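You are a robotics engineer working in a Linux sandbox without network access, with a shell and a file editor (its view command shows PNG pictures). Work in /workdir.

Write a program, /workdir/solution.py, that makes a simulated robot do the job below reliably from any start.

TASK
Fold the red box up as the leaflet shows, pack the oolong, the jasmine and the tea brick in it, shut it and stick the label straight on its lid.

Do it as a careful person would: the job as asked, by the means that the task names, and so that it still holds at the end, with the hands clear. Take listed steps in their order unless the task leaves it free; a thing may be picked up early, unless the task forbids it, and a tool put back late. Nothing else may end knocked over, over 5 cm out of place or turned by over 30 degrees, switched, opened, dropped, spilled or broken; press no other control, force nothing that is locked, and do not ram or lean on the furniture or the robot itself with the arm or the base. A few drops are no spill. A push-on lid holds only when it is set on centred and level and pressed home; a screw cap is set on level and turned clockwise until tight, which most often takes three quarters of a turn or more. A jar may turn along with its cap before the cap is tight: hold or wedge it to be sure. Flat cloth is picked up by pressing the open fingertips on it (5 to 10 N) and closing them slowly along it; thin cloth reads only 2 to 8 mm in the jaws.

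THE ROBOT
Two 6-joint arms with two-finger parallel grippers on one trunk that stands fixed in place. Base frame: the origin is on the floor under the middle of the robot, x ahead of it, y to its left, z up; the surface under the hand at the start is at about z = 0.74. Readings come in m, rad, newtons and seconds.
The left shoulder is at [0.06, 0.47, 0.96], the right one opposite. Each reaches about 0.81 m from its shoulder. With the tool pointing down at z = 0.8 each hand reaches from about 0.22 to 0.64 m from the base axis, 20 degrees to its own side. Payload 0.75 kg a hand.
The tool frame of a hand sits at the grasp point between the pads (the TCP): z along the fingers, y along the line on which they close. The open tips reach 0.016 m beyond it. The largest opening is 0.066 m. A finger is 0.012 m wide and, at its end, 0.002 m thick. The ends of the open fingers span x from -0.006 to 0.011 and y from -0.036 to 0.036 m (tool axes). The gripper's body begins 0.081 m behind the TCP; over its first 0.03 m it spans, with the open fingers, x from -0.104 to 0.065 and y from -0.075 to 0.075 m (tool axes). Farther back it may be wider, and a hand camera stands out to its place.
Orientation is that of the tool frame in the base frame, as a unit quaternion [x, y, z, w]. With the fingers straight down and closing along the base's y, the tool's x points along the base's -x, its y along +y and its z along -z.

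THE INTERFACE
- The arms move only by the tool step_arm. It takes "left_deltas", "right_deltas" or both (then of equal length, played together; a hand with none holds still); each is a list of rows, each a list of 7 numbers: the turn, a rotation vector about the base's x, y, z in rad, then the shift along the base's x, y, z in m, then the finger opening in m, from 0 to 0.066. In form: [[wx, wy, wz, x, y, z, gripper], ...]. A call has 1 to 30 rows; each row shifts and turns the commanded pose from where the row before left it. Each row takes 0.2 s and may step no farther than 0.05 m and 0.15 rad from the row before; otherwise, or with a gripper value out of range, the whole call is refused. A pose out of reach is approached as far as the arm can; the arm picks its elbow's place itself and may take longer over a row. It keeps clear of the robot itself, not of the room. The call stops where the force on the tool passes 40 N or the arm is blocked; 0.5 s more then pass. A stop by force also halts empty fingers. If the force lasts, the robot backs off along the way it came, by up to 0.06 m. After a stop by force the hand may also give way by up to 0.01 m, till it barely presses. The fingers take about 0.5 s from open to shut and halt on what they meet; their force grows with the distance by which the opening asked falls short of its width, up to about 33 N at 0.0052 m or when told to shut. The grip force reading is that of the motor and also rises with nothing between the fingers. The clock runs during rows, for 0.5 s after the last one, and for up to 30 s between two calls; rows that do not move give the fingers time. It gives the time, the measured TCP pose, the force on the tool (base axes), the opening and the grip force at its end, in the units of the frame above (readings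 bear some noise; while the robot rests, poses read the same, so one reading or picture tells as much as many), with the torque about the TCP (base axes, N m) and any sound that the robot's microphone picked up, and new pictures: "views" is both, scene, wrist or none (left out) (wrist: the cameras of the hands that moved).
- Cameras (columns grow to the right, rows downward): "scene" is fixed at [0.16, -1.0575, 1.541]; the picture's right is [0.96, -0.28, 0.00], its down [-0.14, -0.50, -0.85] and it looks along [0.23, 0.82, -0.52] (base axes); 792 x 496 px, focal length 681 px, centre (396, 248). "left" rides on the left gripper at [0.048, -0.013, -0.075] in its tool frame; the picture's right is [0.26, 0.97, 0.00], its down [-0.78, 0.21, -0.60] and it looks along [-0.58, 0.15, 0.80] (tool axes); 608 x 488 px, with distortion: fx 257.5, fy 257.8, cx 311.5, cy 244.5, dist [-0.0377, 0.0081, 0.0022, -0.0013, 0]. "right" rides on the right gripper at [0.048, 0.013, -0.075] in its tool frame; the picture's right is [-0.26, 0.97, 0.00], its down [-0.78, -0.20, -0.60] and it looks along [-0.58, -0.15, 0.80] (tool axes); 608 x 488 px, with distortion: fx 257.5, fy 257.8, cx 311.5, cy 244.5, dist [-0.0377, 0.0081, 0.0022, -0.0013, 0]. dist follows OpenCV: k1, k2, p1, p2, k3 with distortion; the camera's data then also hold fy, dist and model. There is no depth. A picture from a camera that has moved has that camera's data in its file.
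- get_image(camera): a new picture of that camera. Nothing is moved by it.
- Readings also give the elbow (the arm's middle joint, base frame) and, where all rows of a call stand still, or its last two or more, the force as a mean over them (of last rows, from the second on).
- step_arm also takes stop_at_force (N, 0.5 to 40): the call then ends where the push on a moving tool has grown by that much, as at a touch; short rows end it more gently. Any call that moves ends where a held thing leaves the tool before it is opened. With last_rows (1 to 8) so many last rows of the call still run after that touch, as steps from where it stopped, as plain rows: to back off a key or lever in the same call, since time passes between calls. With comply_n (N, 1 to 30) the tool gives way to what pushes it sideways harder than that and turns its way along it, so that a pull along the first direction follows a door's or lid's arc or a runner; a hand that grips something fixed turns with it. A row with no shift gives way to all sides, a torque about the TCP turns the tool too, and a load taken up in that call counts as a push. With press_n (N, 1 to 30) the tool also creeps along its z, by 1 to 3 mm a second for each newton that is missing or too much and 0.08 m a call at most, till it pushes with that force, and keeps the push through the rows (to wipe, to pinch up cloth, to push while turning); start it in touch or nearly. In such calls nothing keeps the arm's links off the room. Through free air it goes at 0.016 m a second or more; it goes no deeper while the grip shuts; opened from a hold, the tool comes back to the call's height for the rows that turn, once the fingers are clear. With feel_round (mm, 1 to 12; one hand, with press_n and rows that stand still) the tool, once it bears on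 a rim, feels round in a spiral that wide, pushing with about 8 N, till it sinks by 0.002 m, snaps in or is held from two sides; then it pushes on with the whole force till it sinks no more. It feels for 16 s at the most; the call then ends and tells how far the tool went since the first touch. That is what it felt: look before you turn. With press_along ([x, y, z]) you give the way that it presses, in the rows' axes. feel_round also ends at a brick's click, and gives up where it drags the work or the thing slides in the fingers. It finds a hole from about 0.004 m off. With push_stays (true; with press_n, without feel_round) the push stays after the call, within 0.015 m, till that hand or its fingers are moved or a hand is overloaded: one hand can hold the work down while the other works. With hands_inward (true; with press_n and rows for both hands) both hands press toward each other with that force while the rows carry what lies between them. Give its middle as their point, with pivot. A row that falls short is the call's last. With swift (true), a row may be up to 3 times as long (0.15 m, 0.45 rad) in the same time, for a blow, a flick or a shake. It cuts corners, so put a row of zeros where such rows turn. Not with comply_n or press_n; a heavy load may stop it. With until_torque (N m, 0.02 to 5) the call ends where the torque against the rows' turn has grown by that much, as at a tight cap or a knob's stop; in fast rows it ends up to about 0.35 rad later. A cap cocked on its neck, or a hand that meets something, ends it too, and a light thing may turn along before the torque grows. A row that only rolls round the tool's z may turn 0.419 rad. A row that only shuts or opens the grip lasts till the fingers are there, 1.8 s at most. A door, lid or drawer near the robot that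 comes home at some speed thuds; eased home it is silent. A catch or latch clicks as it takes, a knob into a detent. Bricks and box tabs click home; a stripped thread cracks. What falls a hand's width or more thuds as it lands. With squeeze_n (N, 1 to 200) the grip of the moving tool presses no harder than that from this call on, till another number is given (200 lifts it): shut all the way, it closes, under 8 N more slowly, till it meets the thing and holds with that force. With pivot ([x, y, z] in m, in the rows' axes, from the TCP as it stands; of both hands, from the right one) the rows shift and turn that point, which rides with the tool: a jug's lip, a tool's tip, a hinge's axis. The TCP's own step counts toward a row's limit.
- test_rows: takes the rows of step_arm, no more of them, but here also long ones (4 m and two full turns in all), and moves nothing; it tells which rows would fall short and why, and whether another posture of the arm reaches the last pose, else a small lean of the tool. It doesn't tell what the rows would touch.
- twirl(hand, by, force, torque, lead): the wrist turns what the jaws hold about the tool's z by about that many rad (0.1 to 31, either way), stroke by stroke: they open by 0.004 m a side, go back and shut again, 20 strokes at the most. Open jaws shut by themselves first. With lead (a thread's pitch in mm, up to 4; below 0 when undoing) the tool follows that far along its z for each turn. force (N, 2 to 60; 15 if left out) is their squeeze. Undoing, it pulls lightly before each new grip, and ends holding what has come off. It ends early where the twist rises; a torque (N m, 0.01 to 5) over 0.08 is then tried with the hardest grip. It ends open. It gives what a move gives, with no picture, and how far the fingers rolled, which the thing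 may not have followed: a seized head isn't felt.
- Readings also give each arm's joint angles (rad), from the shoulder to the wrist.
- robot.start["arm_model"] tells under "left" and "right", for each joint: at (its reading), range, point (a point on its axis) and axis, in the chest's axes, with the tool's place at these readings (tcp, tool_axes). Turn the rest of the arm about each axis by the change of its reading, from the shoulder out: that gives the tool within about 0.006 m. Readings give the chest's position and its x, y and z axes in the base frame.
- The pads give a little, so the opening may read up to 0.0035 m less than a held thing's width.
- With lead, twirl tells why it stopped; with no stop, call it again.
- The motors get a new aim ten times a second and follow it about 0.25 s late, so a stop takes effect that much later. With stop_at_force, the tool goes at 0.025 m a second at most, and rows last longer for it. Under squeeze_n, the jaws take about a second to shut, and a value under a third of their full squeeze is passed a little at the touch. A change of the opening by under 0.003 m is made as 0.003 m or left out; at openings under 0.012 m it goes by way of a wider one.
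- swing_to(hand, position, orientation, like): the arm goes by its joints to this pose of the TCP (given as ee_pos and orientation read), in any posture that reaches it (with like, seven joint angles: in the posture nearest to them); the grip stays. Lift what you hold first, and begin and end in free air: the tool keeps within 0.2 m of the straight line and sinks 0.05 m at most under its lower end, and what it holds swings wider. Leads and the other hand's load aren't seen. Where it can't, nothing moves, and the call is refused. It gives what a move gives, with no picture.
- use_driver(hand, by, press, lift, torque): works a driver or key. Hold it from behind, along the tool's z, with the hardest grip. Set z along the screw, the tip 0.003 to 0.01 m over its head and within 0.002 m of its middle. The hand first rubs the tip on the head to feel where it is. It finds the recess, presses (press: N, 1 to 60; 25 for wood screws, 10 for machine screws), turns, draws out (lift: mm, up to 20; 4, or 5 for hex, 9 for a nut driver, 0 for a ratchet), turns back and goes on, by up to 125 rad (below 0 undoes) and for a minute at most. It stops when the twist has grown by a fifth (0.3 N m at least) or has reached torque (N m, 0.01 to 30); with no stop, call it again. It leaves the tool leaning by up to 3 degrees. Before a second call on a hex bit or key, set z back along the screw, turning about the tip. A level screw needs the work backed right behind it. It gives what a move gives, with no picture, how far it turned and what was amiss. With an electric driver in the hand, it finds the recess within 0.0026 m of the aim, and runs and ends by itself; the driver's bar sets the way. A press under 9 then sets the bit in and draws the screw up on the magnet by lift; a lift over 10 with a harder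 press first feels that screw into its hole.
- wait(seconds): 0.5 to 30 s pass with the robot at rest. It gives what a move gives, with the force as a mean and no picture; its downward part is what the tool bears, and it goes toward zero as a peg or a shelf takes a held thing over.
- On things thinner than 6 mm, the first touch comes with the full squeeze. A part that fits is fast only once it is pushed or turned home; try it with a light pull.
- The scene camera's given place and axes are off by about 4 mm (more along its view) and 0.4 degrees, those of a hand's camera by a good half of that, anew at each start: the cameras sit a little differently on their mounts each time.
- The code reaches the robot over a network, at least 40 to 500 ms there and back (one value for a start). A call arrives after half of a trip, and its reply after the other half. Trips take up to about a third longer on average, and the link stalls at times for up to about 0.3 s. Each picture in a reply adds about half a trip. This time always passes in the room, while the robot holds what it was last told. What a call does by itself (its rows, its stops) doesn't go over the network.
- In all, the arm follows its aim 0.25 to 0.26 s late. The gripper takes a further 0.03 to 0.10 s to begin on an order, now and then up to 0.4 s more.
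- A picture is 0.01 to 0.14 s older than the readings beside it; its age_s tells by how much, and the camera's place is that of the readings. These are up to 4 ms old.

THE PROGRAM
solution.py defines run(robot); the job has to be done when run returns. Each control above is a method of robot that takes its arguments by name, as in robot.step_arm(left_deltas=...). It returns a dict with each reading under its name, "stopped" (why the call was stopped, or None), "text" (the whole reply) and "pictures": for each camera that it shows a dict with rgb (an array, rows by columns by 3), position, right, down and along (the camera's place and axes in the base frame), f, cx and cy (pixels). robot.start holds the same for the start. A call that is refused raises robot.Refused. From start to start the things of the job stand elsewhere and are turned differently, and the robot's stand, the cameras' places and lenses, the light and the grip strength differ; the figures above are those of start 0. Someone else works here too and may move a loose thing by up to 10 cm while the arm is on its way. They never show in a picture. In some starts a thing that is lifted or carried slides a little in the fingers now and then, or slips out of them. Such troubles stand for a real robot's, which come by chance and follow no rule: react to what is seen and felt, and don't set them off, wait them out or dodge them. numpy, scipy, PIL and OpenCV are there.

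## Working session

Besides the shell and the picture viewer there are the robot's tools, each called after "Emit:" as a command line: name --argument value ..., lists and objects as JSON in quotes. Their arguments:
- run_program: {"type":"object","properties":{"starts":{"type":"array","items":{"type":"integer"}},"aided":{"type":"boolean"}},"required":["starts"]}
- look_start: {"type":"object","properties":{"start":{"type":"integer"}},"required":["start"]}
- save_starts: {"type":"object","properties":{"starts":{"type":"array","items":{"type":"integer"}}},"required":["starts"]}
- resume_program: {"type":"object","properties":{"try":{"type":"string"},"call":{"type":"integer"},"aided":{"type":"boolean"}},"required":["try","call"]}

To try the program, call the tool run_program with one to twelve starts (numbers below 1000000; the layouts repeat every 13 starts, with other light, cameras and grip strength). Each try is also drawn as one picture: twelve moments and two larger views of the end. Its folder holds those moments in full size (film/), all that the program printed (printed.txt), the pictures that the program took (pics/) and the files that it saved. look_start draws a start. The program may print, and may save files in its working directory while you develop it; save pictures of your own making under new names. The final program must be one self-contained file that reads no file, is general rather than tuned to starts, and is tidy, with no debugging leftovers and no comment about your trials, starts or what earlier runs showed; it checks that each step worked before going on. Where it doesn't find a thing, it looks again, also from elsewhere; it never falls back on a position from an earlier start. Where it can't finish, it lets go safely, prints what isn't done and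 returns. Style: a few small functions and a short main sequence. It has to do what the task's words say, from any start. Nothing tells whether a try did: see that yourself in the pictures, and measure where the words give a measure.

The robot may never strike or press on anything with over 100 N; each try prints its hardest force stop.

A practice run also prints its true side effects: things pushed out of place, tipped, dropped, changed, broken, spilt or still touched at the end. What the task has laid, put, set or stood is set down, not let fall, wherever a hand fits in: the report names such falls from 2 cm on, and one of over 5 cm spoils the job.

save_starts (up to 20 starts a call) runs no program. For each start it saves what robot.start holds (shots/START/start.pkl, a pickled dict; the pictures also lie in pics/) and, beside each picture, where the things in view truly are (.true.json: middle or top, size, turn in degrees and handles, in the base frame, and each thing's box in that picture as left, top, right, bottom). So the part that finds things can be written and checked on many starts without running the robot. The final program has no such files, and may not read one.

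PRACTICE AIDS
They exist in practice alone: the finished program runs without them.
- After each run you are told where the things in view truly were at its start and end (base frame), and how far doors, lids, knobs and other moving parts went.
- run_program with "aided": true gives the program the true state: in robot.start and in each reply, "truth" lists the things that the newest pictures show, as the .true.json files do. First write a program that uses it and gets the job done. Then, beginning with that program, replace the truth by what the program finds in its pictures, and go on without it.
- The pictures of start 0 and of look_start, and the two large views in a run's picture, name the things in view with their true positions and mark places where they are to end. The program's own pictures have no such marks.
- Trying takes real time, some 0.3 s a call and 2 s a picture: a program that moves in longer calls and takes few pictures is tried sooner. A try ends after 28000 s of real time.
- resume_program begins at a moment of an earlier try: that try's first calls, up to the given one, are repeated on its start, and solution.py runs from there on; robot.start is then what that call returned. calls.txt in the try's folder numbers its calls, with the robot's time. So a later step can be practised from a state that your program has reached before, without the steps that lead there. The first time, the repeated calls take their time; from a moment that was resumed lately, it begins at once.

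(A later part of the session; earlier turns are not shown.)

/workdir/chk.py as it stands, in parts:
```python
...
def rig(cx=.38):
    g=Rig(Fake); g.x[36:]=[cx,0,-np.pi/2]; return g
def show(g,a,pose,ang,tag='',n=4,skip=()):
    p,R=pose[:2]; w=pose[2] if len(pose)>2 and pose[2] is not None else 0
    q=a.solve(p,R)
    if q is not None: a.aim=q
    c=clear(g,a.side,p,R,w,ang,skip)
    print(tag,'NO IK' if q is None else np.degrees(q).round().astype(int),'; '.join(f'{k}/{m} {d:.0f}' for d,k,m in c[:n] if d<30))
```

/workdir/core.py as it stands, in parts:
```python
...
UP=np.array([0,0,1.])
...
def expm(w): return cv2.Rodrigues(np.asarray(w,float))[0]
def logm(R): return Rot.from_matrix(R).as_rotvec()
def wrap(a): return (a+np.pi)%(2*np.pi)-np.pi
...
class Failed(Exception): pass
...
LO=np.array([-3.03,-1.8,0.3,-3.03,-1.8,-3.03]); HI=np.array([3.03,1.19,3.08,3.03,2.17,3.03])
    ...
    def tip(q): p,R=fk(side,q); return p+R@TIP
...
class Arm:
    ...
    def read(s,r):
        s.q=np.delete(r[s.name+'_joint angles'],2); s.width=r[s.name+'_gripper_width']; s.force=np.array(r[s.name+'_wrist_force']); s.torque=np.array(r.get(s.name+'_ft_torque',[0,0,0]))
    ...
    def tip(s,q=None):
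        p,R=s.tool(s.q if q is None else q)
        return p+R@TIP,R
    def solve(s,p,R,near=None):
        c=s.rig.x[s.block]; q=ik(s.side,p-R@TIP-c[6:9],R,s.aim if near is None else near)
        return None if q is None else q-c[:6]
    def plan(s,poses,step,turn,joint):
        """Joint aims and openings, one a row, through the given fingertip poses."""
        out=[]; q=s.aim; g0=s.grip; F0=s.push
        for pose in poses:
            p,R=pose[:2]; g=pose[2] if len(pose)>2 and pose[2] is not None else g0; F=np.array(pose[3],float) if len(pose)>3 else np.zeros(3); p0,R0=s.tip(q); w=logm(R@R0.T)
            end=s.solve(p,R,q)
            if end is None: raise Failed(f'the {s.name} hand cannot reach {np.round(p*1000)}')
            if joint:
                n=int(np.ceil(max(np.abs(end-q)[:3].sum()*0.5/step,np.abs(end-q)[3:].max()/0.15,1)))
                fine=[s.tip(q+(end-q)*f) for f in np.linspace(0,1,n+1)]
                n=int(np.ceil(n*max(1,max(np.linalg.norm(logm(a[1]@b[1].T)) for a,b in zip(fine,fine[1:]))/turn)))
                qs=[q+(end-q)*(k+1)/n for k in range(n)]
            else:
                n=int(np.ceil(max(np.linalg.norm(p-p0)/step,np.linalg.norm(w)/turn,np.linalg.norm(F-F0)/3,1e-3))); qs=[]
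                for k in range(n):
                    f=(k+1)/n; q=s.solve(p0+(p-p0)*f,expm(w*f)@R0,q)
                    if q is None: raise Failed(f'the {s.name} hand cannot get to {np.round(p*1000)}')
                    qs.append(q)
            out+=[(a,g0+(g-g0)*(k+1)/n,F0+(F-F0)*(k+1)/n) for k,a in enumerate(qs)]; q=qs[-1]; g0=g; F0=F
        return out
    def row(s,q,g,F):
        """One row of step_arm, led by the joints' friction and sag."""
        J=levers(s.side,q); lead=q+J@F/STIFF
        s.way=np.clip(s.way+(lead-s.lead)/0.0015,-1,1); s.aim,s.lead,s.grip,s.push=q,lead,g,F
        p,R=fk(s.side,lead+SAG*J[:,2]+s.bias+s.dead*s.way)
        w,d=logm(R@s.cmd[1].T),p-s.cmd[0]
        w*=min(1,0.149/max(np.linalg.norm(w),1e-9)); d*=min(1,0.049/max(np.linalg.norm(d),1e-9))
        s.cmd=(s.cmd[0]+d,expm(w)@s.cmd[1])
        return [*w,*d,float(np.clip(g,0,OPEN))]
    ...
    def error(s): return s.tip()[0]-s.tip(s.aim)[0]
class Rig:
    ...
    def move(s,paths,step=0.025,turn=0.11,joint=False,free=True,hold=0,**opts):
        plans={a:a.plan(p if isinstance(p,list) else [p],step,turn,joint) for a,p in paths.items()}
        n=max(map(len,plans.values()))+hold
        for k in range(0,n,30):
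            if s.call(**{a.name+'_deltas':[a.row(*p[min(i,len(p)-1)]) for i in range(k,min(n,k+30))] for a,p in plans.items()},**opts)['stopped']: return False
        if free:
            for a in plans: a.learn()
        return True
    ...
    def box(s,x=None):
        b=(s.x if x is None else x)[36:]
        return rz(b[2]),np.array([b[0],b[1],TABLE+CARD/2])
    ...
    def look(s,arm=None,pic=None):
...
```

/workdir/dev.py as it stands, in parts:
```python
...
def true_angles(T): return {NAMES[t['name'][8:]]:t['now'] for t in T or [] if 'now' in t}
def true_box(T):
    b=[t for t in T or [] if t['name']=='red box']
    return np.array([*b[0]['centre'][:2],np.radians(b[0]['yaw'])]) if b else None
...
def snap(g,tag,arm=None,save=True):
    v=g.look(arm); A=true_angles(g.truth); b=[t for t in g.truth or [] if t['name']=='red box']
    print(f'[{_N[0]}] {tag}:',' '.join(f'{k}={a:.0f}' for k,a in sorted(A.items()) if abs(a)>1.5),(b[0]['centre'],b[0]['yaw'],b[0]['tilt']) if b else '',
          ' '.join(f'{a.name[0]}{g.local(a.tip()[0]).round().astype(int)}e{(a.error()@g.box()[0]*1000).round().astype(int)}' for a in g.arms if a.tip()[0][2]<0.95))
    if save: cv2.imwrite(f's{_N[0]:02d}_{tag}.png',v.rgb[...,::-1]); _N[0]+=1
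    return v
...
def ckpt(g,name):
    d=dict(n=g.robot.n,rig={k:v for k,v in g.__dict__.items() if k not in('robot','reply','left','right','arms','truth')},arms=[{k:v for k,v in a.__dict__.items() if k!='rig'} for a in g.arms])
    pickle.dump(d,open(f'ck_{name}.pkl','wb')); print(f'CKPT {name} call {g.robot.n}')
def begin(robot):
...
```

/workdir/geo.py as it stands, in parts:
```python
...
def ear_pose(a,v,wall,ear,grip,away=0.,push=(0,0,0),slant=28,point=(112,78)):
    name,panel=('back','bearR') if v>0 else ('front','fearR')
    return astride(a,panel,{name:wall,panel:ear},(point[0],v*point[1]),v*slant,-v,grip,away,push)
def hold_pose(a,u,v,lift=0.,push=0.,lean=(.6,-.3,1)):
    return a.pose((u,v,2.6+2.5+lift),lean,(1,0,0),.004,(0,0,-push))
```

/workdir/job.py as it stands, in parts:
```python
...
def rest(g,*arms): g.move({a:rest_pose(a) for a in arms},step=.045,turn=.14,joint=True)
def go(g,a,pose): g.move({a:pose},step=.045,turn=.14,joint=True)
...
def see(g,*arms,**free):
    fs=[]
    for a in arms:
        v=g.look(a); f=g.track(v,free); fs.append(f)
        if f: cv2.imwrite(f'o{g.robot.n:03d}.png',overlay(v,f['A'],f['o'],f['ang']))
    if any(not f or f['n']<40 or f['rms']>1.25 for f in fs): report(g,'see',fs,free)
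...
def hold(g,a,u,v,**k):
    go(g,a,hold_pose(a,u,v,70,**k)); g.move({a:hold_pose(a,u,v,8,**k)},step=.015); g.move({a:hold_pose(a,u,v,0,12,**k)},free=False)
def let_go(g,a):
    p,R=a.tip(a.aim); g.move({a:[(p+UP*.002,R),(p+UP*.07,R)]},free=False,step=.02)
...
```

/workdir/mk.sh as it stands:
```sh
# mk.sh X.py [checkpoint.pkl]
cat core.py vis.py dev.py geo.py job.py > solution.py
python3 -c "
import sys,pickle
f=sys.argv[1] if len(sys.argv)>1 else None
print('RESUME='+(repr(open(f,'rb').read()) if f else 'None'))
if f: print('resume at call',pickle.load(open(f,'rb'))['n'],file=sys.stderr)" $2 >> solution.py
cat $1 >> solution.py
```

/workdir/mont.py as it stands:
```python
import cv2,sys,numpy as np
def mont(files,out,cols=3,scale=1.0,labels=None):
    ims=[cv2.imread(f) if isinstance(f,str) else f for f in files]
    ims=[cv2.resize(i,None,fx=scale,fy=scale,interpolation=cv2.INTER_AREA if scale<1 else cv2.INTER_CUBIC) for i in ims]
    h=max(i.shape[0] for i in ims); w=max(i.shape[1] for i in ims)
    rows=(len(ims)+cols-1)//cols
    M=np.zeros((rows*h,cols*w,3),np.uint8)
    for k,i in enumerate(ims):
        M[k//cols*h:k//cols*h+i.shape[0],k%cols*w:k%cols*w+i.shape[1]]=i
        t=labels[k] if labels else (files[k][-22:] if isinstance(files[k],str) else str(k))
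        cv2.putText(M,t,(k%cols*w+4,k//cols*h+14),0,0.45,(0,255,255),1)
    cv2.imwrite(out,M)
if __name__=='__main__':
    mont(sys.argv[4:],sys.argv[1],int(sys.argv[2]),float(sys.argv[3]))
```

Emit:
resume_program --try "013_start7" --call 46 --aided true

```text
start 7: the program ran to its end; ended at 189 s after 62 calls; force stops 0; side effects: none; picture: runs/020_start7/film.png
truly, at the start (base frame, m): red box middle [0.358, -0.025, 0.741], turned -88.0 degrees; oolong middle [0.382, 0.275, 0.758], turned -54.0 degrees; red box inside top [0.362, -0.025, 0.743], turned -88.0 degrees; jasmine middle [0.301, 0.354, 0.758], turned 36.0 degrees; tea brick middle [0.54, 0.345, 0.751], turned 130.0 degrees; label middle [0.579, -0.317, 0.815], turned -82.0 degrees; red box front wall middle [0.281, -0.029, 0.741], turned to 0.0 degrees (shut 90.0, open 0.0); red box right outer wall middle [0.363, -0.144, 0.741], turned to -0.0 degrees (shut 90.0, open 0.0); red box right front ear middle [0.287, -0.141, 0.741], turned to -0.0 degrees (shut 90.0, open 0.0); red box back wall middle [0.435, -0.022, 0.741], turned to -0.0 degrees (shut 90.0, open 0.0); red box right wall top middle [0.364, -0.173, 0.741], turned to -0.0 degrees (shut 90.0, open 0.0); red box right back ear middle [0.438, -0.134, 0.741], turned to 0.0 degrees (shut 90.0, open 0.0); red box right inner wall middle [0.365, -0.201, 0.741], turned to 0.0 degrees (shut 90.0, open 0.0); red box left outer wall middle [0.353, 0.094, 0.741], turned to -0.0 degrees (shut 90.0, open 0.0); red box left front ear middle [0.278, 0.084, 0.741], turned to -0.0 degrees (shut 90.0, open 0.0); red box lid middle [0.51, -0.019, 0.741], turned to -0.0 degrees (shut 90.0, open 0.0)
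truly, at the end (base frame, m): red box middle [0.363, -0.029, 0.742], turned -81.0 degrees; oolong middle [0.382, 0.275, 0.758], turned -54.0 degrees; red box inside top [0.367, -0.028, 0.743], turned -81.0 degrees; jasmine middle [0.301, 0.354, 0.758], turned 36.0 degrees; tea brick middle [0.54, 0.345, 0.751], turned 130.0 degrees; label middle [0.579, -0.317, 0.815], turned -82.0 degrees; red box left inner wall middle [0.334, 0.143, 0.749], turned to 17.4 degrees (shut 90.0, open 0.0); red box left wall top middle [0.339, 0.117, 0.741], turned to 0.2 degrees (shut 90.0, open 0.0); red box right inner wall middle [0.391, -0.201, 0.751], turned to 18.0 degrees (shut 90.0, open 0.0); red box left outer wall middle [0.343, 0.088, 0.742], turned to -0.2 degrees (shut 90.0, open 0.0); red box left front ear middle [0.27, 0.069, 0.743], turned to 1.1 degrees (shut 90.0, open 0.0); red box right front ear middle [0.306, -0.152, 0.742], turned to 1.2 degrees (shut 90.0, open 0.0); red box right wall top middle [0.387, -0.175, 0.742], turned to 1.0 degrees (shut 90.0, open 0.0); red box left back ear middle [0.41, 0.092, 0.76], turned to 0.0 degrees (shut 90.0, open 0.0); red box right outer wall middle [0.382, -0.146, 0.742], turned to 0.8 degrees (shut 90.0, open 0.0); red box left lid wing middle [0.461, 0.089, 0.821], turned to 0.2 degrees (shut 90.0, open 0.0)
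truly, parts that move: red box front wall turns from 90 (shut) to 0 (open) degrees: 0 at the start, 0 to 1.2 on the way, 1.2 at the end; red box right outer wall turns from 90 (shut) to 0 (open) degrees: -0 at the start, -1.9 to 0.8 on the way, 0.8 at the end; red box right front ear turns from 90 (shut) to 0 (open) degrees: -0 at the start, -0 to 2.7 on the way, 1.2 at the end; red box back wall turns from 90 (shut) to 0 (open) degrees: -0 at the start, -0 to 109.2 on the way, 51.1 at the end; red box right wall top turns from 90 (shut) to 0 (open) degrees: -0 at the start, -0 to 1.3 on the way, 1 at the end; red box right back ear turns from 90 (shut) to 0 (open) degrees: 0 at the start, 0 to 46 on the way, 20.6 at the end; red box right inner wall turns from 90 (shut) to 0 (open) degrees: 0 at the start, 0 to 18.2 on the way, 18 at the end; red box left outer wall turns from 90 (shut) to 0 (open) degrees: -0 at the start, -0.2 to 0.1 on the way, -0.2 at the end
-0.022, 0.741], -88.0, 0) l[25 16  9]e[-1 -4  3] r[107  80  19]e[0 1 2]
    76 r F[ 10.2 -14.7   8.9] T[ 27.   -1.8 -32. ] w1.8 g33.1 p[107.4  81.9  18. ] e[1.6 3.9 1.4] r[ 0.5  0.2 -0.2]
  width 0.0018
[2] grip: bearR=44 innerR=18 ([0.362, -0.021, 0.741], -88.0, 0) l[25 17  9]e[-1 -3  3] r[107  82  18]e[2 4 1]
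    78 r F[-2.3 11.3 -2.5] T[-39.8   6.2  37. ] w1.8 g33.0 p[108.2  75.7  26.3] e[1.7 4.3 2.3] r[ 0.2  0.  -0.6]
[3] lift20: back=19 bearR=41 innerR=18 ([0.362, -0.021, 0.741], -88.0, 0) l[24 16  8]e[-2 -4  3] r[108  76  26]e[2 4 2]
    80 r F[-2.2  8.4 -3.9] T[-28.4  18.9  20. ] w1.9 g32.3 p[108.6  66.5  32.7] e[1.5 3.6 3.7] r[ 0.2 -0.2 -0.8]
[4] lift40: back=38 bearR=39 innerR=18 ([0.362, -0.021, 0.741], -88.0, 0) l[24 17  9]e[-2 -4  4] r[109  67  33]e[1 4 4]
    82 r F[2.2 0.6 9.4] T[-37.9 -27.9  11. ] w1.9 g32.8 p[108.6  55.4  34.5] e[0.9 2.  3.7] r[-0.   0.  -0.7]
[5] lift60: back=58 bearR=37 innerR=18 ([0.362, -0.021, 0.741], -88.0, 0) l[24 17  9]e[-2 -4  4] r[109  55  34]e[1 2 4]
    84 r F[ 1.5 -5.9  5.3] T[  9.3  10.7 -52. ] w1.9 g32.9 p[108.4  71.9  29.1] e[1.1 4.2 2.8] r[-0.  -0.1 -1.4]
    85 r F[ 1.9 -6.7  3.3] T[ 10.6 -13.3 -26. ] w29.9 g0.0 p[108.9  68.5  25.9] e[ 1.5  0.8 -0.4] r[-0.3 -0.3 -0.4]
    86 r F[-4.1  8.3 -7.4] T[ 14.6 -13.4 -22. ] w29.9 g0.0 p[147.3  64.7  54.6] e[ 2.4 -1.7 -4.8] r[-0.7 -0.6 -0.4]
    87 l F[-1.8 -0.6 -5.6] T[ 13.4 -21.4   5. ] w4.9 g0.0 p[22.9 20.7 67.3] e[-2.9  0.5 -7.8] r[-0.   0.7 -0. ]
   locate 0.96 [(111, 0.9), (45, 1.3)] back=25/24 bearR=17/22 [-1.  -0.1 -2.5]
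CKPT lifted call 90
[6] astride: back=24 bearR=22 innerL=18 innerR=18 ([0.362, -0.021, 0.742], -88.0, 0) l[-218  -70  148]e[-2 -1 -2] r[108  63  24]e[-2  0  0]
  width 0.0021
[7] grip: back=52 bearR=12 innerL=18 innerR=18 ([0.353, -0.021, 0.742], -84.0, 0) l[-218  -70  148]e[-2 -1 -2] r[107  61  23]e[-2 -1  0]
[8] over90: back=88 bearR=11 innerL=18 innerR=18 ([0.351, -0.029, 0.741], -81.0, 0) l[-218  -71  148]e[-3 -2 -2] r[112  50  26]e[2 0 0]
[9] other: back=88 bearR=11 innerL=18 innerR=18 ([0.351, -0.029, 0.741], -81.0, 0) l[-218  -71  148]e[-3 -2 -2] r[112  50  26]e[2 0 0]
[10] over120: back=109 bearR=11 innerR=18 outerR=-2 ([0.353, -0.03, 0.742], -81.0, 0) l[-219  -70  148]e[-3 -1 -2] r[114  43  25]e[4 5 3]
[11] other: back=109 bearR=11 innerR=18 outerR=-2 ([0.353, -0.03, 0.742], -81.0, 0) l[-219  -70  148]e[-3 -1 -2] r[114  43  25]e[4 5 3]
   locate 0.90 [(228, 0.6), (229, 0.7)] back=50/nan bearR=12/nan [1.  0.2 9.3]
CKPT back call 108
```

```bash
cd /workdir; d=runs/020_start7; python3 mont.py v/a.png 3 0.6 $d/s01*.png $d/s05*.png $d/s06*.png $d/s07*.png $d/s10*.png $d/s11*.png; head -12 $d/printed.txt | cut -c1-200
```

```text
   locate 0.97 [(94, 0.6)] bearR=1/0 [-1.4  1.   7.1]
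  width 56 [-1.0999999999999996] [54.5] [51.1] [array([ -2.8, -16.4,  23. ])]
[0] bearR: bearR=46 innerL=18 innerR=18 ([0.359, -0.027, 0.742], -88.0, 0) l[-224  -66  157]e[0 2 7] r[101  69  22]e[ 0 -2  0]
   locate 0.97 [(87, 1.0)] bearR=17/16 [-1.3  0.5 -1.9]
CKPT ear call 66
    67 l F[-10.5  -6.1   2.8] T[-5.   0.2  2. ] w4.9 g0.0 p[28.1 22.3 81.3] e[3.1 2.3 6.2] r[ 1.2 -0.3 -1. ]
    68 l F[-7.3 -5.7  4.3] T[-13.3  21.5  -7. ] w4.9 g0.1 p[26.7 17.5 14.5] e[ 1.7 -2.5  1.4] r[-0.2 -0.  -0.2]
    69 l F[15.3  7.  17.2] T[-0.6 11.  -9. ] w3.6 g0.0 p[25.3 16.1  9.4] e[ 0.3 -3.9  4.3] r[ 0.1  0.4 -1.2]
    70 r F[  3.1 -10.5   3.7] T[ 18.6 -12.6 -14. ] w44.5 g0.1 p[140.8  96.4  50.6] e[0.8 2.9 1. ] r[ 0.6 -0.3 -0.4]
    72 r F[ 0.1 -0.7  2.5] T[-17.9   2.6  18. ] w44.5 g0.1 p[121.4  83.8  27.7] e[ 1.9 -0.3 -2.1] r[-0.3 -0.1 -0.1]
    74 r F[ 5.4 -9.3  4.5] T[-14.1  -1.6  23. ] w44.5 g0.1 p[107.2  79.7  19.5] e[-0.   1.1  1.6] r[ 0.1 -0.  -0.4]
[1] astride: bearR=18 innerR=18 ([0.362, -0.022, 0.741], -88.0, 0) l[25 16  9]e[-1 -4  3] r[107  80  19]e[0 1 2]
```

View /workdir/v/a.png

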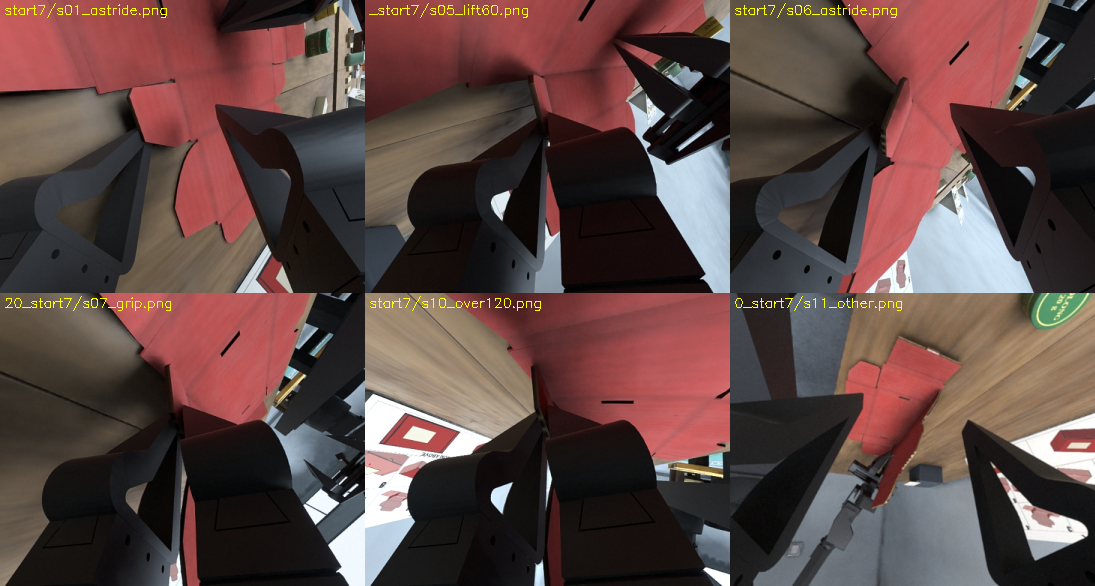

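```bash
cd /workdir; cat > e.py <<'E'
def run(robot):
    g=begin(robot); L,R=g.arms; a=R; v=1
    def pose(*k,**o): return ear_pose(a,v,*k,slant=50,point=(110,76),**o)
    def tr(tag):
        for c in (R,L,None):
            g.look(c); A=true_angles(g.truth)
            if 'back' in A: break
        b=true_box(g.truth)
        if b is not None: g.x[36:]=b
        print(tag,{k:round(x,1) for k,x in A.items() if abs(x)>1.5 and 'inner' not in k}); return A.get('back',60)
    w=tr('start'); go(g,a,pose(60,0,.04,50))
    for top,wait in ((110,0),(110,0),(110,3),(110,20),(130,0),(150,0)):
        w=max(w,58)
        g.move({a:pose(w,0,.04)},step=.015); g.move({a:pose(w,0,0)},free=False,hold=2,squeeze_n=200)
        g.move({a:[pose(k,-3,0,push=(0,0,-4)) for k in np.linspace(w,top,6)]},free=False,turn=.1)
        if wait: g.robot.wait(seconds=wait)
        tr(f'top {top} wait {wait}')
        g.move({a:[pose(k,0,0) for k in np.linspace(top,w+5,4)]},free=False,turn=.12)
        g.move({a:pose(w+5,0,.05)},free=False,hold=1); w=tr('  rest')
    g.robot.wait(seconds=30); tr('after 30')
E
sh mk.sh e.py runs/020_start7/ck_back.pkl
```

```text
resume at call 108
```

Emit:
resume_program --try "020_start7" --call 108 --aided true

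```text
start 7: the program ran to its end; ended at 316 s after 51 calls; force stops 0; side effects: none; picture: runs/021_start7/film.png
truly, at the start (base frame, m): red box middle [0.358, -0.025, 0.741], turned -88.0 degrees; oolong middle [0.382, 0.275, 0.758], turned -54.0 degrees; red box inside top [0.362, -0.025, 0.743], turned -88.0 degrees; jasmine middle [0.301, 0.354, 0.758], turned 36.0 degrees; tea brick middle [0.54, 0.345, 0.751], turned 130.0 degrees; label middle [0.579, -0.317, 0.815], turned -82.0 degrees; red box front wall middle [0.281, -0.029, 0.741], turned to 0.0 degrees (shut 90.0, open 0.0); red box right outer wall middle [0.363, -0.144, 0.741], turned to -0.0 degrees (shut 90.0, open 0.0); red box right front ear middle [0.287, -0.141, 0.741], turned to -0.0 degrees (shut 90.0, open 0.0); red box back wall middle [0.435, -0.022, 0.741], turned to -0.0 degrees (shut 90.0, open 0.0); red box right wall top middle [0.364, -0.173, 0.741], turned to -0.0 degrees (shut 90.0, open 0.0); red box right back ear middle [0.438, -0.134, 0.741], turned to 0.0 degrees (shut 90.0, open 0.0); red box right inner wall middle [0.365, -0.201, 0.741], turned to 0.0 degrees (shut 90.0, open 0.0); red box left outer wall middle [0.353, 0.094, 0.741], turned to -0.0 degrees (shut 90.0, open 0.0); red box left front ear middle [0.278, 0.084, 0.741], turned to -0.0 degrees (shut 90.0, open 0.0); red box lid middle [0.51, -0.019, 0.741], turned to -0.0 degrees (shut 90.0, open 0.0)
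truly, at the end (base frame, m): red box middle [0.237, -0.034, 0.741], turned -100.0 degrees; oolong middle [0.382, 0.275, 0.758], turned -54.0 degrees; red box inside top [0.241, -0.034, 0.743], turned -100.0 degrees; jasmine middle [0.301, 0.354, 0.758], turned 36.0 degrees; tea brick middle [0.54, 0.345, 0.751], turned 130.0 degrees; label middle [0.579, -0.317, 0.815], turned -82.0 degrees; red box right lid wing middle [0.324, -0.151, 0.826], turned to 1.3 degrees (shut 90.0, open 0.0); red box right back ear middle [0.278, -0.154, 0.764], turned to 13.4 degrees (shut 90.0, open 0.0); red box right inner wall middle [0.206, -0.205, 0.75], turned to 18.0 degrees (shut 90.0, open 0.0); red box right wall top middle [0.211, -0.179, 0.742], turned to 0.8 degrees (shut 90.0, open 0.0); red box right outer wall middle [0.216, -0.151, 0.742], turned to 0.1 degrees (shut 90.0, open 0.0); red box lid middle [0.342, -0.052, 0.825], turned to 9.1 degrees (shut 90.0, open 0.0); red box back wall middle [0.303, -0.045, 0.762], turned to 52.0 degrees (shut 90.0, open 0.0); red box left inner wall middle [0.267, 0.138, 0.75], turned to 17.3 degrees (shut 90.0, open 0.0); red box tuck flap middle [0.376, -0.059, 0.888], turned to -0.0 degrees (shut 90.0, open 0.0); red box right front ear middle [0.143, -0.131, 0.742], turned to 1.1 degrees (shut 90.0, open 0.0)
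truly, parts that move: red box front wall turns from 90 (shut) to 0 (open) degrees: 0 at the start, 0 to 1.2 on the way, 1 at the end; red box right outer wall turns from 90 (shut) to 0 (open) degrees: -0 at the start, -1.9 to 1 on the way, 0.1 at the end; red box right front ear turns from 90 (shut) to 0 (open) degrees: -0 at the start, -0 to 2.7 on the way, 1.1 at the end; red box back wall turns from 90 (shut) to 0 (open) degrees: -0 at the start, -0 to 109.2 on the way, 52 at the end; red box right wall top turns from 90 (shut) to 0 (open) degrees: -0 at the start, -0 to 1.3 on the way, 0.8 at the end; red box right back ear turns from 90 (shut) to 0 (open) degrees: 0 at the start, -1.1 to 46 on the way, 13.4 at the end; red box right inner wall turns from 90 (shut) to 0 (open) degrees: 0 at the start, 0 to 18.2 on the way, 18 at the end; red box left outer wall turns from 90 (shut) to 0 (open) degrees: -0 at the start, -0.2 to 0.1 on the way, -0.2 at the end
start {}
top 110 wait 0 {'bearR': 4.7, 'back': 98.8}
  rest {'bearR': 9.7, 'back': 50.5}
top 110 wait 0 {'wingR': 5.3, 'bearR': 9.7, 'lid': 25.6, 'back': 69.9}
  rest {'bearR': 9.7, 'lid': 7.5, 'back': 49.7}
top 110 wait 3 {'bearR': 12.2, 'lid': 9.6, 'back': 58.6}
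  rest {'bearR': 12.2, 'lid': 9.2, 'back': 52.1}
top 110 wait 20 {'bearR': 13.4, 'back': 52.0, 'lid': 9.1}
  rest {'bearR': 13.4, 'back': 52.0, 'lid': 9.1}
top 130 wait 0 {'bearR': 13.4, 'back': 52.0, 'lid': 9.1}
  rest {'bearR': 13.4, 'back': 52.0, 'lid': 9.1}
top 150 wait 0 {'bearR': 13.4, 'back': 52.0, 'lid': 9.1}
  rest {'bearR': 13.4, 'lid': 9.1, 'back': 52.0}
after 30 {'bearR': 13.4, 'lid': 9.1, 'back': 52.0}
```

```bash
cd /workdir; cat > e.py <<'E'
def run(robot):
    g=begin(robot); L,R=g.arms; a=R; v=1
    def pose(*k,**o): return ear_pose(a,v,*k,slant=18,**o)
    def tr(tag):
        g.look(R); A=true_angles(g.truth)
        print(tag,{k:round(x,1) for k,x in A.items() if abs(x)>1.5 and 'inner' not in k}); return A.get('back',25)
    hold(g,L,-25,20)
    go(g,a,pose(0,44,.044,50)); see(g,a,bearR=4)
    g.move({a:pose(0,44,.044,20)},step=.012); see(g,a,bearR=4)
    g.move({a:pose(0,44,.044,2)},step=.008); w=0
    for top,wait in ((60,0),(60,0),(60,0),(60,5),(60,30),(72,0)):
        g.move({a:pose(w,40,0)},free=False,hold=2,squeeze_n=200)
        g.move({a:[pose(k,40,0) for k in np.linspace(w,top,4)]},free=False,turn=.1)
        if wait: g.robot.wait(seconds=wait)
        tr(f'top {top} wait {wait}')
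        g.move({a:[pose(k,38,0) for k in np.linspace(top,28,3)]},free=False,turn=.12)
        g.move({a:pose(28,38,.04)},free=False,hold=1); w=tr('  rest')
    g.robot.wait(seconds=30); tr('after 30')
E
sh mk.sh e.py runs/020_start7/ck_ear.pkl
```

```text
resume at call 66
```

Emit:
resume_program --try "020_start7" --call 66 --aided true

```text
start 7: the program ran to its end; ended at 262 s after 48 calls; force stops 0; side effects: gift box is still touched; picture: runs/022_start7/film.png
truly, at the start (base frame, m): red box middle [0.358, -0.025, 0.741], turned -88.0 degrees; oolong middle [0.382, 0.275, 0.758], turned -54.0 degrees; red box inside top [0.362, -0.025, 0.743], turned -88.0 degrees; jasmine middle [0.301, 0.354, 0.758], turned 36.0 degrees; tea brick middle [0.54, 0.345, 0.751], turned 130.0 degrees; label middle [0.579, -0.317, 0.815], turned -82.0 degrees; red box front wall middle [0.281, -0.029, 0.741], turned to 0.0 degrees (shut 90.0, open 0.0); red box right outer wall middle [0.363, -0.144, 0.741], turned to -0.0 degrees (shut 90.0, open 0.0); red box right front ear middle [0.287, -0.141, 0.741], turned to -0.0 degrees (shut 90.0, open 0.0); red box back wall middle [0.435, -0.022, 0.741], turned to -0.0 degrees (shut 90.0, open 0.0); red box right wall top middle [0.364, -0.173, 0.741], turned to -0.0 degrees (shut 90.0, open 0.0); red box right back ear middle [0.438, -0.134, 0.741], turned to 0.0 degrees (shut 90.0, open 0.0); red box right inner wall middle [0.365, -0.201, 0.741], turned to 0.0 degrees (shut 90.0, open 0.0); red box left outer wall middle [0.353, 0.094, 0.741], turned to -0.0 degrees (shut 90.0, open 0.0); red box left front ear middle [0.278, 0.084, 0.741], turned to -0.0 degrees (shut 90.0, open 0.0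); red box lid middle [0.51, -0.019, 0.741], turned to -0.0 degrees (shut 90.0, open 0.0)
truly, at the end (base frame, m): red box middle [0.36, -0.02, 0.741], turned -88.0 degrees; oolong middle [0.382, 0.275, 0.758], turned -54.0 degrees; red box inside top [0.364, -0.02, 0.743], turned -88.0 degrees; jasmine middle [0.301, 0.354, 0.758], turned 36.0 degrees; tea brick middle [0.54, 0.345, 0.751], turned 130.0 degrees; label middle [0.579, -0.317, 0.815], turned -82.0 degrees; red box right back ear middle [0.434, -0.128, 0.759], turned to 21.0 degrees (shut 90.0, open 0.0); red box back wall middle [0.435, -0.017, 0.752], turned to 25.0 degrees (shut 90.0, open 0.0); red box right lid wing middle [0.507, -0.115, 0.785], turned to 0.2 degrees (shut 90.0, open 0.0); red box right outer wall middle [0.364, -0.139, 0.742], turned to 0.1 degrees (shut 90.0, open 0.0); red box right wall top middle [0.365, -0.167, 0.742], turned to 0.3 degrees (shut 90.0, open 0.0); red box right inner wall middle [0.366, -0.194, 0.749], turned to 18.1 degrees (shut 90.0, open 0.0); red box front wall middle [0.284, -0.022, 0.742], turned to 0.1 degrees (shut 90.0, open 0.0); red box right front ear middle [0.289, -0.134, 0.742], turned to 0.0 degrees (shut 90.0, open 0.0); red box lid middle [0.503, -0.015, 0.784], turned to -0.0 degrees (shut 90.0, open 0.0); red box left outer wall middle [0.356, 0.099, 0.742], turned to 0.1 degrees (shut 90.0, open 0.0)
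truly, parts that move: red box front wall turns from 90 (shut) to 0 (open) degrees: 0 at the start, 0 to 0.1 on the way, 0.1 at the end; red box right outer wall turns from 90 (shut) to 0 (open) degrees: -0 at the start, -0 to 0.1 on the way, 0.1 at the end; red box right front ear turns from 90 (shut) to 0 (open) degrees: -0 at the start, -0 to -0 on the way, 0 at the end; red box back wall turns from 90 (shut) to 0 (open) degrees: -0 at the start, -0 to 69.4 on the way, 25 at the end; red box right wall top turns from 90 (shut) to 0 (open) degrees: -0 at the start, -0 to 0.3 on the way, 0.3 at the end; red box right back ear turns from 90 (shut) to 0 (open) degrees: 0 at the start, 0 to 46 on the way, 21 at the end; red box right inner wall turns from 90 (shut) to 0 (open) degrees: 0 at the start, 0 to 18.2 on the way, 18.1 at the end; red box left outer wall turns from 90 (shut) to 0 (open) degrees: -0 at the start, -0 to 0.1 on the way, 0.1 at the end
top 60 wait 0 {'bearR': 40.3, 'back': 57.4}
  rest {'bearR': 21.0, 'back': 24.5}
top 60 wait 0 {'bearR': 40.7, 'back': 57.0}
  rest {'bearR': 21.0, 'back': 25.2}
top 60 wait 0 {'bearR': 40.8, 'back': 56.9}
  rest {'bearR': 21.0, 'back': 24.9}
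top 60 wait 5 {'bearR': 40.5, 'back': 56.9}
  rest {'bearR': 21.0, 'back': 24.9}
top 60 wait 30 {'bearR': 40.8, 'back': 57.7}
  rest {'bearR': 21.1, 'back': 24.8}
top 72 wait 0 {'bearR': 40.3, 'back': 69.4}
  rest {'bearR': 21.1, 'back': 25.0}
after 30 {'bearR': 21.0, 'back': 25.0}
```

```bash
cd /workdir; cat > t.py <<'E'
exec(open('chk.py').read()); exec(open('geo.py').read())
for v,cx in ((1,.36),(-1,.41)):
    g=rig(cx); g.x[37]=-.02; a=g.right; print('cx',cx)
    nm,pn=('back','bearR') if v>0 else ('front','fearR'); o={'innerR':18,'innerL':18}
    for sl in (40,):
        a.aim=np.radians([27,51,80,55,68,-82]) if v>0 else np.radians([49,30,132,-13,-31,-39])
        for w,e in ((56,12),(75,5),(90,0),(105,-8),(120,-20),(135,-30),(150,-40),(170,-50)): P=ear_pose(a,v,w,e,.003,slant=sl,point=(110,76)); show(g,a,P,{nm:w,pn:e,**o},f' over {sl} {w}',skip=(pn,),n=3)
E
python3 t.py
```

```text
cx 0.36
 over 40 56 [ 24  45  94  67  58 -86] d405/wingR 21; f-/wingR 21; f+/wingR 22
 over 40 75 [  25   41  103   76   49 -113] d405/wingR 20; f-/wingR 21; f+/wingR 21
 over 40 90 [  27   38  109   85   43 -135] d405/wingR 20; f-/wingR 21; f+/wingR 21
 over 40 105 [  28   36  113   92   40 -158] d405/wingR 20; f+/wingR 21; f-/wingR 21
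 over 40 120 [ 30  34 115 -87 -35   5] d405/wingR 21; f+/wingR 22; f+/back 23
 over 40 135 [ 34  32 118 -79 -27 -17] d405/wingR 21; f-/back 23; f+/back 23
 over 40 150 [ 39  30 121 -55 -18 -52] f+/back 23; f-/back 23; d405/wingR 24
 over 40 170 [  49   31  126   11  -24 -125] rail/innerR 14; f+/table 21; f+/back 23
cx 0.41
 over 40 56 [ 37  31 131 -48 -38 -27] f-/front 23; f+/front 23; f+/table 23
 over 40 75 [ 33  32 126 -69 -39   8] f-/front 23; f+/front 23; cam/innerR 24
 over 40 90 [ 31  34 121 -84 -41  35] f+/front 23; f-/front 23; cam/innerR 23
 over 40 105 [ 29  35 117 -92 -44  58] f+/front 23; f-/front 23; f-/table 26
 over 40 120 [  30   35  114 -100  -43   85] f-/front 23; f+/front 23; f-/table 26
 over 40 135 [  30   37  107 -114  -47  115] f+/front 23; f-/front 23; f-/table 27
 over 40 150 [  30   41   97 -126  -55  142] f-/front 23; f+/front 23; f-/table 28
 over 40 170 [  29   51   79 -134  -74  168] rail/innerR 14; f-/table 21; f-/front 23
```

```bash
cd /workdir; python3 - <<'E'
s=open('core.py').read()
s=s.replace("""            end=s.solve(p,R,q)
""","""            end=s.solve(p,R,pose[4] if len(pose)>4 else q)
""")
s=s.replace("""    def row(s,q,g,F):""","""    def posture(s,poses):
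        \"\"\"The first pose, with the joint angles from which the wrist can follow the rest without turning over.\"\"\"
        options=[]
        for bend in (1,-1):
            q=s.solve(*poses[0][:2]); 
            if q is None: break
            if q[4]*bend<0: q=np.r_[q[:3],wrap(q[3]+np.pi),-q[4],wrap(q[5]+np.pi)]
            qs=[q]
            for a,b in zip(poses,poses[1:]):
                for f in (.25,.5,.75,1):
                    if qs[-1] is not None: qs.append(s.solve(a[0]+f*(b[0]-a[0]),expm(f*logm(b[1]@a[1].T))@a[1],qs[-1]))
            if qs[-1] is None or (np.array(qs)<LO).any() or (np.array(qs)>HI).any() or np.abs(np.diff(qs+qs[-1:],axis=0)).max()>1: continue
            options.append((np.abs(q-s.aim).sum(),q))
        if not options: raise Failed(f'the {s.name} hand cannot make the move from {np.round(poses[0][0]*1000)}')
        return (*poses[0][:3],np.zeros(3),min(options,key=lambda o:o[0])[1])
    def row(s,q,g,F):""")
open('core.py','w').write(s)
E
cat > e.py <<'E'
def run(robot):
    g=begin(robot); L,R=g.arms; a=R; v=1
    def pose(*k,**o): return ear_pose(a,v,*k,slant=40,point=(110,76),**o)
    def tr(tag):
        for c in (R,L,None):
            g.look(c); A=true_angles(g.truth)
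            if 'back' in A: break
        print(tag,{k:round(x,1) for k,x in A.items() if abs(x)>1.5 and 'inner' not in k},[(t['centre'],t['yaw'],t['tilt']) for t in g.truth if t['name']=='red box'],np.degrees(a.q),a.torque@g.box()[0]*100)
    way=((56,12),(75,5),(90,0),(105,-8),(120,-20),(135,-30),(150,-40),(170,-50))
    rest(g,a)
    P=a.posture([pose(56,12,.05,50)]+[pose(*w,0) for w in way]); print(np.degrees(P[4]))
    go(g,a,(P[0]+UP*.06,*P[1:])); print(np.degrees(a.q)); hold(g,L,-10,0)
    g.move({a:P[:3]}); see(g,a,back=4)
    g.move({a:pose(56,12,.05)},step=.012); g.move({a:pose(56,12,0)},free=False,hold=2,squeeze_n=200); tr('grip')
    let_go(g,L); rest(g,L); ckpt(g,'grip')
    for w in way[2:]:
        g.move({a:pose(*w,0,push=(0,0,-5))},free=False,turn=.08); tr(w)
    snap(g,'flat',L)
    g.move({a:[pose(*w,0) for w in way[:1:-1]]},free=False,turn=.1)
    g.move({a:pose(90,0,.05)},free=False,hold=1); tr('rest'); snap(g,'rest',L)
E
sh mk.sh e.py runs/020_start7/ck_lifted.pkl
```

```text
resume at call 90
```

Emit:
resume_program --try "020_start7" --call 90 --aided true

```text
start 7: the program ran to its end; ended at 216 s after 29 calls; force stops 0; side effects: none; picture: runs/023_start7/film.png
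truly, at the start (base frame, m): red box middle [0.358, -0.025, 0.741], turned -88.0 degrees; oolong middle [0.382, 0.275, 0.758], turned -54.0 degrees; red box inside top [0.362, -0.025, 0.743], turned -88.0 degrees; jasmine middle [0.301, 0.354, 0.758], turned 36.0 degrees; tea brick middle [0.54, 0.345, 0.751], turned 130.0 degrees; label middle [0.579, -0.317, 0.815], turned -82.0 degrees; red box front wall middle [0.281, -0.029, 0.741], turned to 0.0 degrees (shut 90.0, open 0.0); red box right outer wall middle [0.363, -0.144, 0.741], turned to -0.0 degrees (shut 90.0, open 0.0); red box right front ear middle [0.287, -0.141, 0.741], turned to -0.0 degrees (shut 90.0, open 0.0); red box back wall middle [0.435, -0.022, 0.741], turned to -0.0 degrees (shut 90.0, open 0.0); red box right wall top middle [0.364, -0.173, 0.741], turned to -0.0 degrees (shut 90.0, open 0.0); red box right back ear middle [0.438, -0.134, 0.741], turned to 0.0 degrees (shut 90.0, open 0.0); red box right inner wall middle [0.365, -0.201, 0.741], turned to 0.0 degrees (shut 90.0, open 0.0); red box left outer wall middle [0.353, 0.094, 0.741], turned to -0.0 degrees (shut 90.0, open 0.0); red box left front ear middle [0.278, 0.084, 0.741], turned to -0.0 degrees (shut 90.0, open 0.0); red box lid middle [0.51, -0.019, 0.741], turned to -0.0 degrees (shut 90.0, open 0.0)
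truly, at the end (base frame, m): red box middle [0.364, -0.02, 0.741], turned -87.0 degrees; oolong middle [0.382, 0.275, 0.758], turned -54.0 degrees; red box inside top [0.368, -0.02, 0.743], turned -87.0 degrees; jasmine middle [0.301, 0.354, 0.758], turned 36.0 degrees; tea brick middle [0.54, 0.345, 0.751], turned 130.0 degrees; label middle [0.579, -0.317, 0.815], turned -82.0 degrees; red box right back ear middle [0.427, -0.13, 0.765], turned to -8.5 degrees (shut 90.0, open 0.0); red box right outer wall middle [0.369, -0.139, 0.742], turned to 0.9 degrees (shut 90.0, open 0.0); red box right lid wing middle [0.434, -0.118, 0.842], turned to 0.2 degrees (shut 90.0, open 0.0); red box right wall top middle [0.371, -0.168, 0.742], turned to 0.8 degrees (shut 90.0, open 0.0); red box right inner wall middle [0.372, -0.195, 0.751], turned to 18.1 degrees (shut 90.0, open 0.0); red box back wall middle [0.419, -0.018, 0.767], turned to 82.1 degrees (shut 90.0, open 0.0); red box right front ear middle [0.294, -0.136, 0.742], turned to 1.3 degrees (shut 90.0, open 0.0); red box lid middle [0.43, -0.017, 0.841], turned to -0.5 degrees (shut 90.0, open 0.0); red box left inner wall middle [0.356, 0.154, 0.749], turned to 17.0 degrees (shut 90.0, open 0.0); red box tuck flap middle [0.44, -0.017, 0.912], turned to 0.6 degrees (shut 90.0, open 0.0)
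truly, parts that move: red box front wall turns from 90 (shut) to 0 (open) degrees: 0 at the start, 0 to 0.7 on the way, 0.7 at the end; red box right outer wall turns from 90 (shut) to 0 (open) degrees: -0 at the start, -0 to 2.8 on the way, 0.9 at the end; red box right front ear turns from 90 (shut) to 0 (open) degrees: -0 at the start, -0 to 1.4 on the way, 1.3 at the end; red box back wall turns from 90 (shut) to 0 (open) degrees: -0 at the start, -0 to 146.2 on the way, 82.1 at the end; red box right wall top turns from 90 (shut) to 0 (open) degrees: -0 at the start, -0 to 3.5 on the way, 0.8 at the end; red box right back ear turns from 90 (shut) to 0 (open) degrees: 0 at the start, -38.7 to 44 on the way, -8.5 at the end; red box right inner wall turns from 90 (shut) to 0 (open) degrees: 0 at the start, 0 to 18.2 on the way, 18.1 at the end; red box left outer wall turns from 90 (shut) to 0 (open) degrees: -0 at the start, -0 to 0.2 on the way, 0.2 at the end
[  18.4   43.    90.9 -119.   -65.9   94.9]
[  18.2   35.3   91.1 -120.9  -66.7  101.1]
grip {'bearR': 12.3, 'back': 52.5} [([0.363, -0.019, 0.741], -87.0, 0)] [  23.    47.7   89.4 -115.1  -58.6   94.1] [ -8.9   3.3 -11. ]
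CKPT grip call 102
(90, 0) {'bearR': 3.4, 'back': 89.4} [([0.357, -0.022, 0.741], -85.0, 0)] [ 25.9  39.5 105.7 -99.1 -43.   45.2] [-26.2  52.9  15. ]
(105, -8) {'bearR': -5.1, 'back': 104.8} [([0.356, -0.023, 0.741], -85.0, 0)] [ 27.1  37.5 110.2 -92.  -38.9  22.5] [-18.6  41.7  13. ]
(120, -20) {'bearR': -17.6, 'back': 119.2} [([0.355, -0.023, 0.742], -85.0, 0)] [ 28.9  35.7 111.6 -92.  -34.6   5.4] [-23.9  30.8  -1. ]
(135, -30) {'bearR': -27.6, 'back': 134.5} [([0.355, -0.023, 0.741], -86.0, 0)] [ 32.3  33.1 115.6 -82.7 -26.7 -17.7] [-11.7  36.4  14. ]
(150, -40) {'bearR': -36.2, 'back': 143.2} [([0.352, -0.023, 0.742], -85.0, 0)] [ 37.4  30.8 119.6 -58.9 -17.8 -50.5] [-42.6  40.5   3. ]
(170, -50) {'bearR': -38.6, 'back': 146.2, 'lid': 11.8} [([0.333, -0.029, 0.741], -77.0, 0)] [  46.    31.2  124.9    4.5  -22.3 -122.1] [-120.2   26.2   58. ]
[0] flat: back=146 bearR=-38 innerL=18 innerR=18 lid=12 ([0.333, -0.029, 0.741], -77.0, 0) l[-217  -71  152]e[-2 -1  2] r[106  35  27]e[3 5 7]
rest {'bearR': -8.5, 'back': 82.1} [([0.364, -0.02, 0.741], -87.0, 0)] [ 25.8  39.3 105.4 -98.1 -43.6  44.9] [-14.4  18.5   9. ]
[1] rest: back=82 bearR=-8 innerL=17 innerR=18 ([0.364, -0.02, 0.741], -87.0, 0) l[-217  -72  152]e[-2 -2  2] r[110  54  29]e[0 3 3]
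```

```bash
cd /workdir
cat > e.py <<'E'
def run(robot):
    g=begin(robot); L,R=g.arms
    def tr(tag):
        g.look(L); b=true_box(g.truth)
        if b is None: g.look(); b=true_box(g.truth)
        print(tag,b[:2]*1000,np.degrees(b[2]),'model',g.x[36:38]*1000,np.degrees(g.x[38]),[(a.error()*1000,a.force) for a in g.arms if a.tip()[0][2]<.8]); return b
    def press(a,lift,push): return a.pose((0,0,2.6+lift),(0,0,1),(1,0,0),.064,(0,0,-push))
    def two(lift,push): return {a:hold_pose(a,70,0,lift,push,lean=(.45,-.2,1)) for a in g.arms}
    g.move(two(60,0),joint=True,step=.04); g.move(two(6,0),step=.015); g.move(two(0,7),free=False); tr('two')
    for d in ((.04,0,0),(0,.04,0),(0,0,.4),(0,0,-.4),(-.04,-.04,0)):
        g.x[36:]+=d; g.move(two(0,7),free=False,step=.008); tr(d)
    g.move(two(2,0),free=False); g.move(two(60,0)); g.x[36:]=tr('off'); rest(g,L)
    go(g,R,press(R,60,0)); g.move({R:press(R,6,0)},step=.015); g.move({R:press(R,0,9)},free=False); tr('one')
    for d in ((.04,0,0),(0,0,.5),(0,0,-.5)):
        g.x[36:]+=d; g.move({R:press(R,0,9)},free=False,step=.008,turn=.06); tr(d)
E
sh mk.sh e.py runs/013_start7/ck_sides.pkl
```

```text
resume at call 46
```

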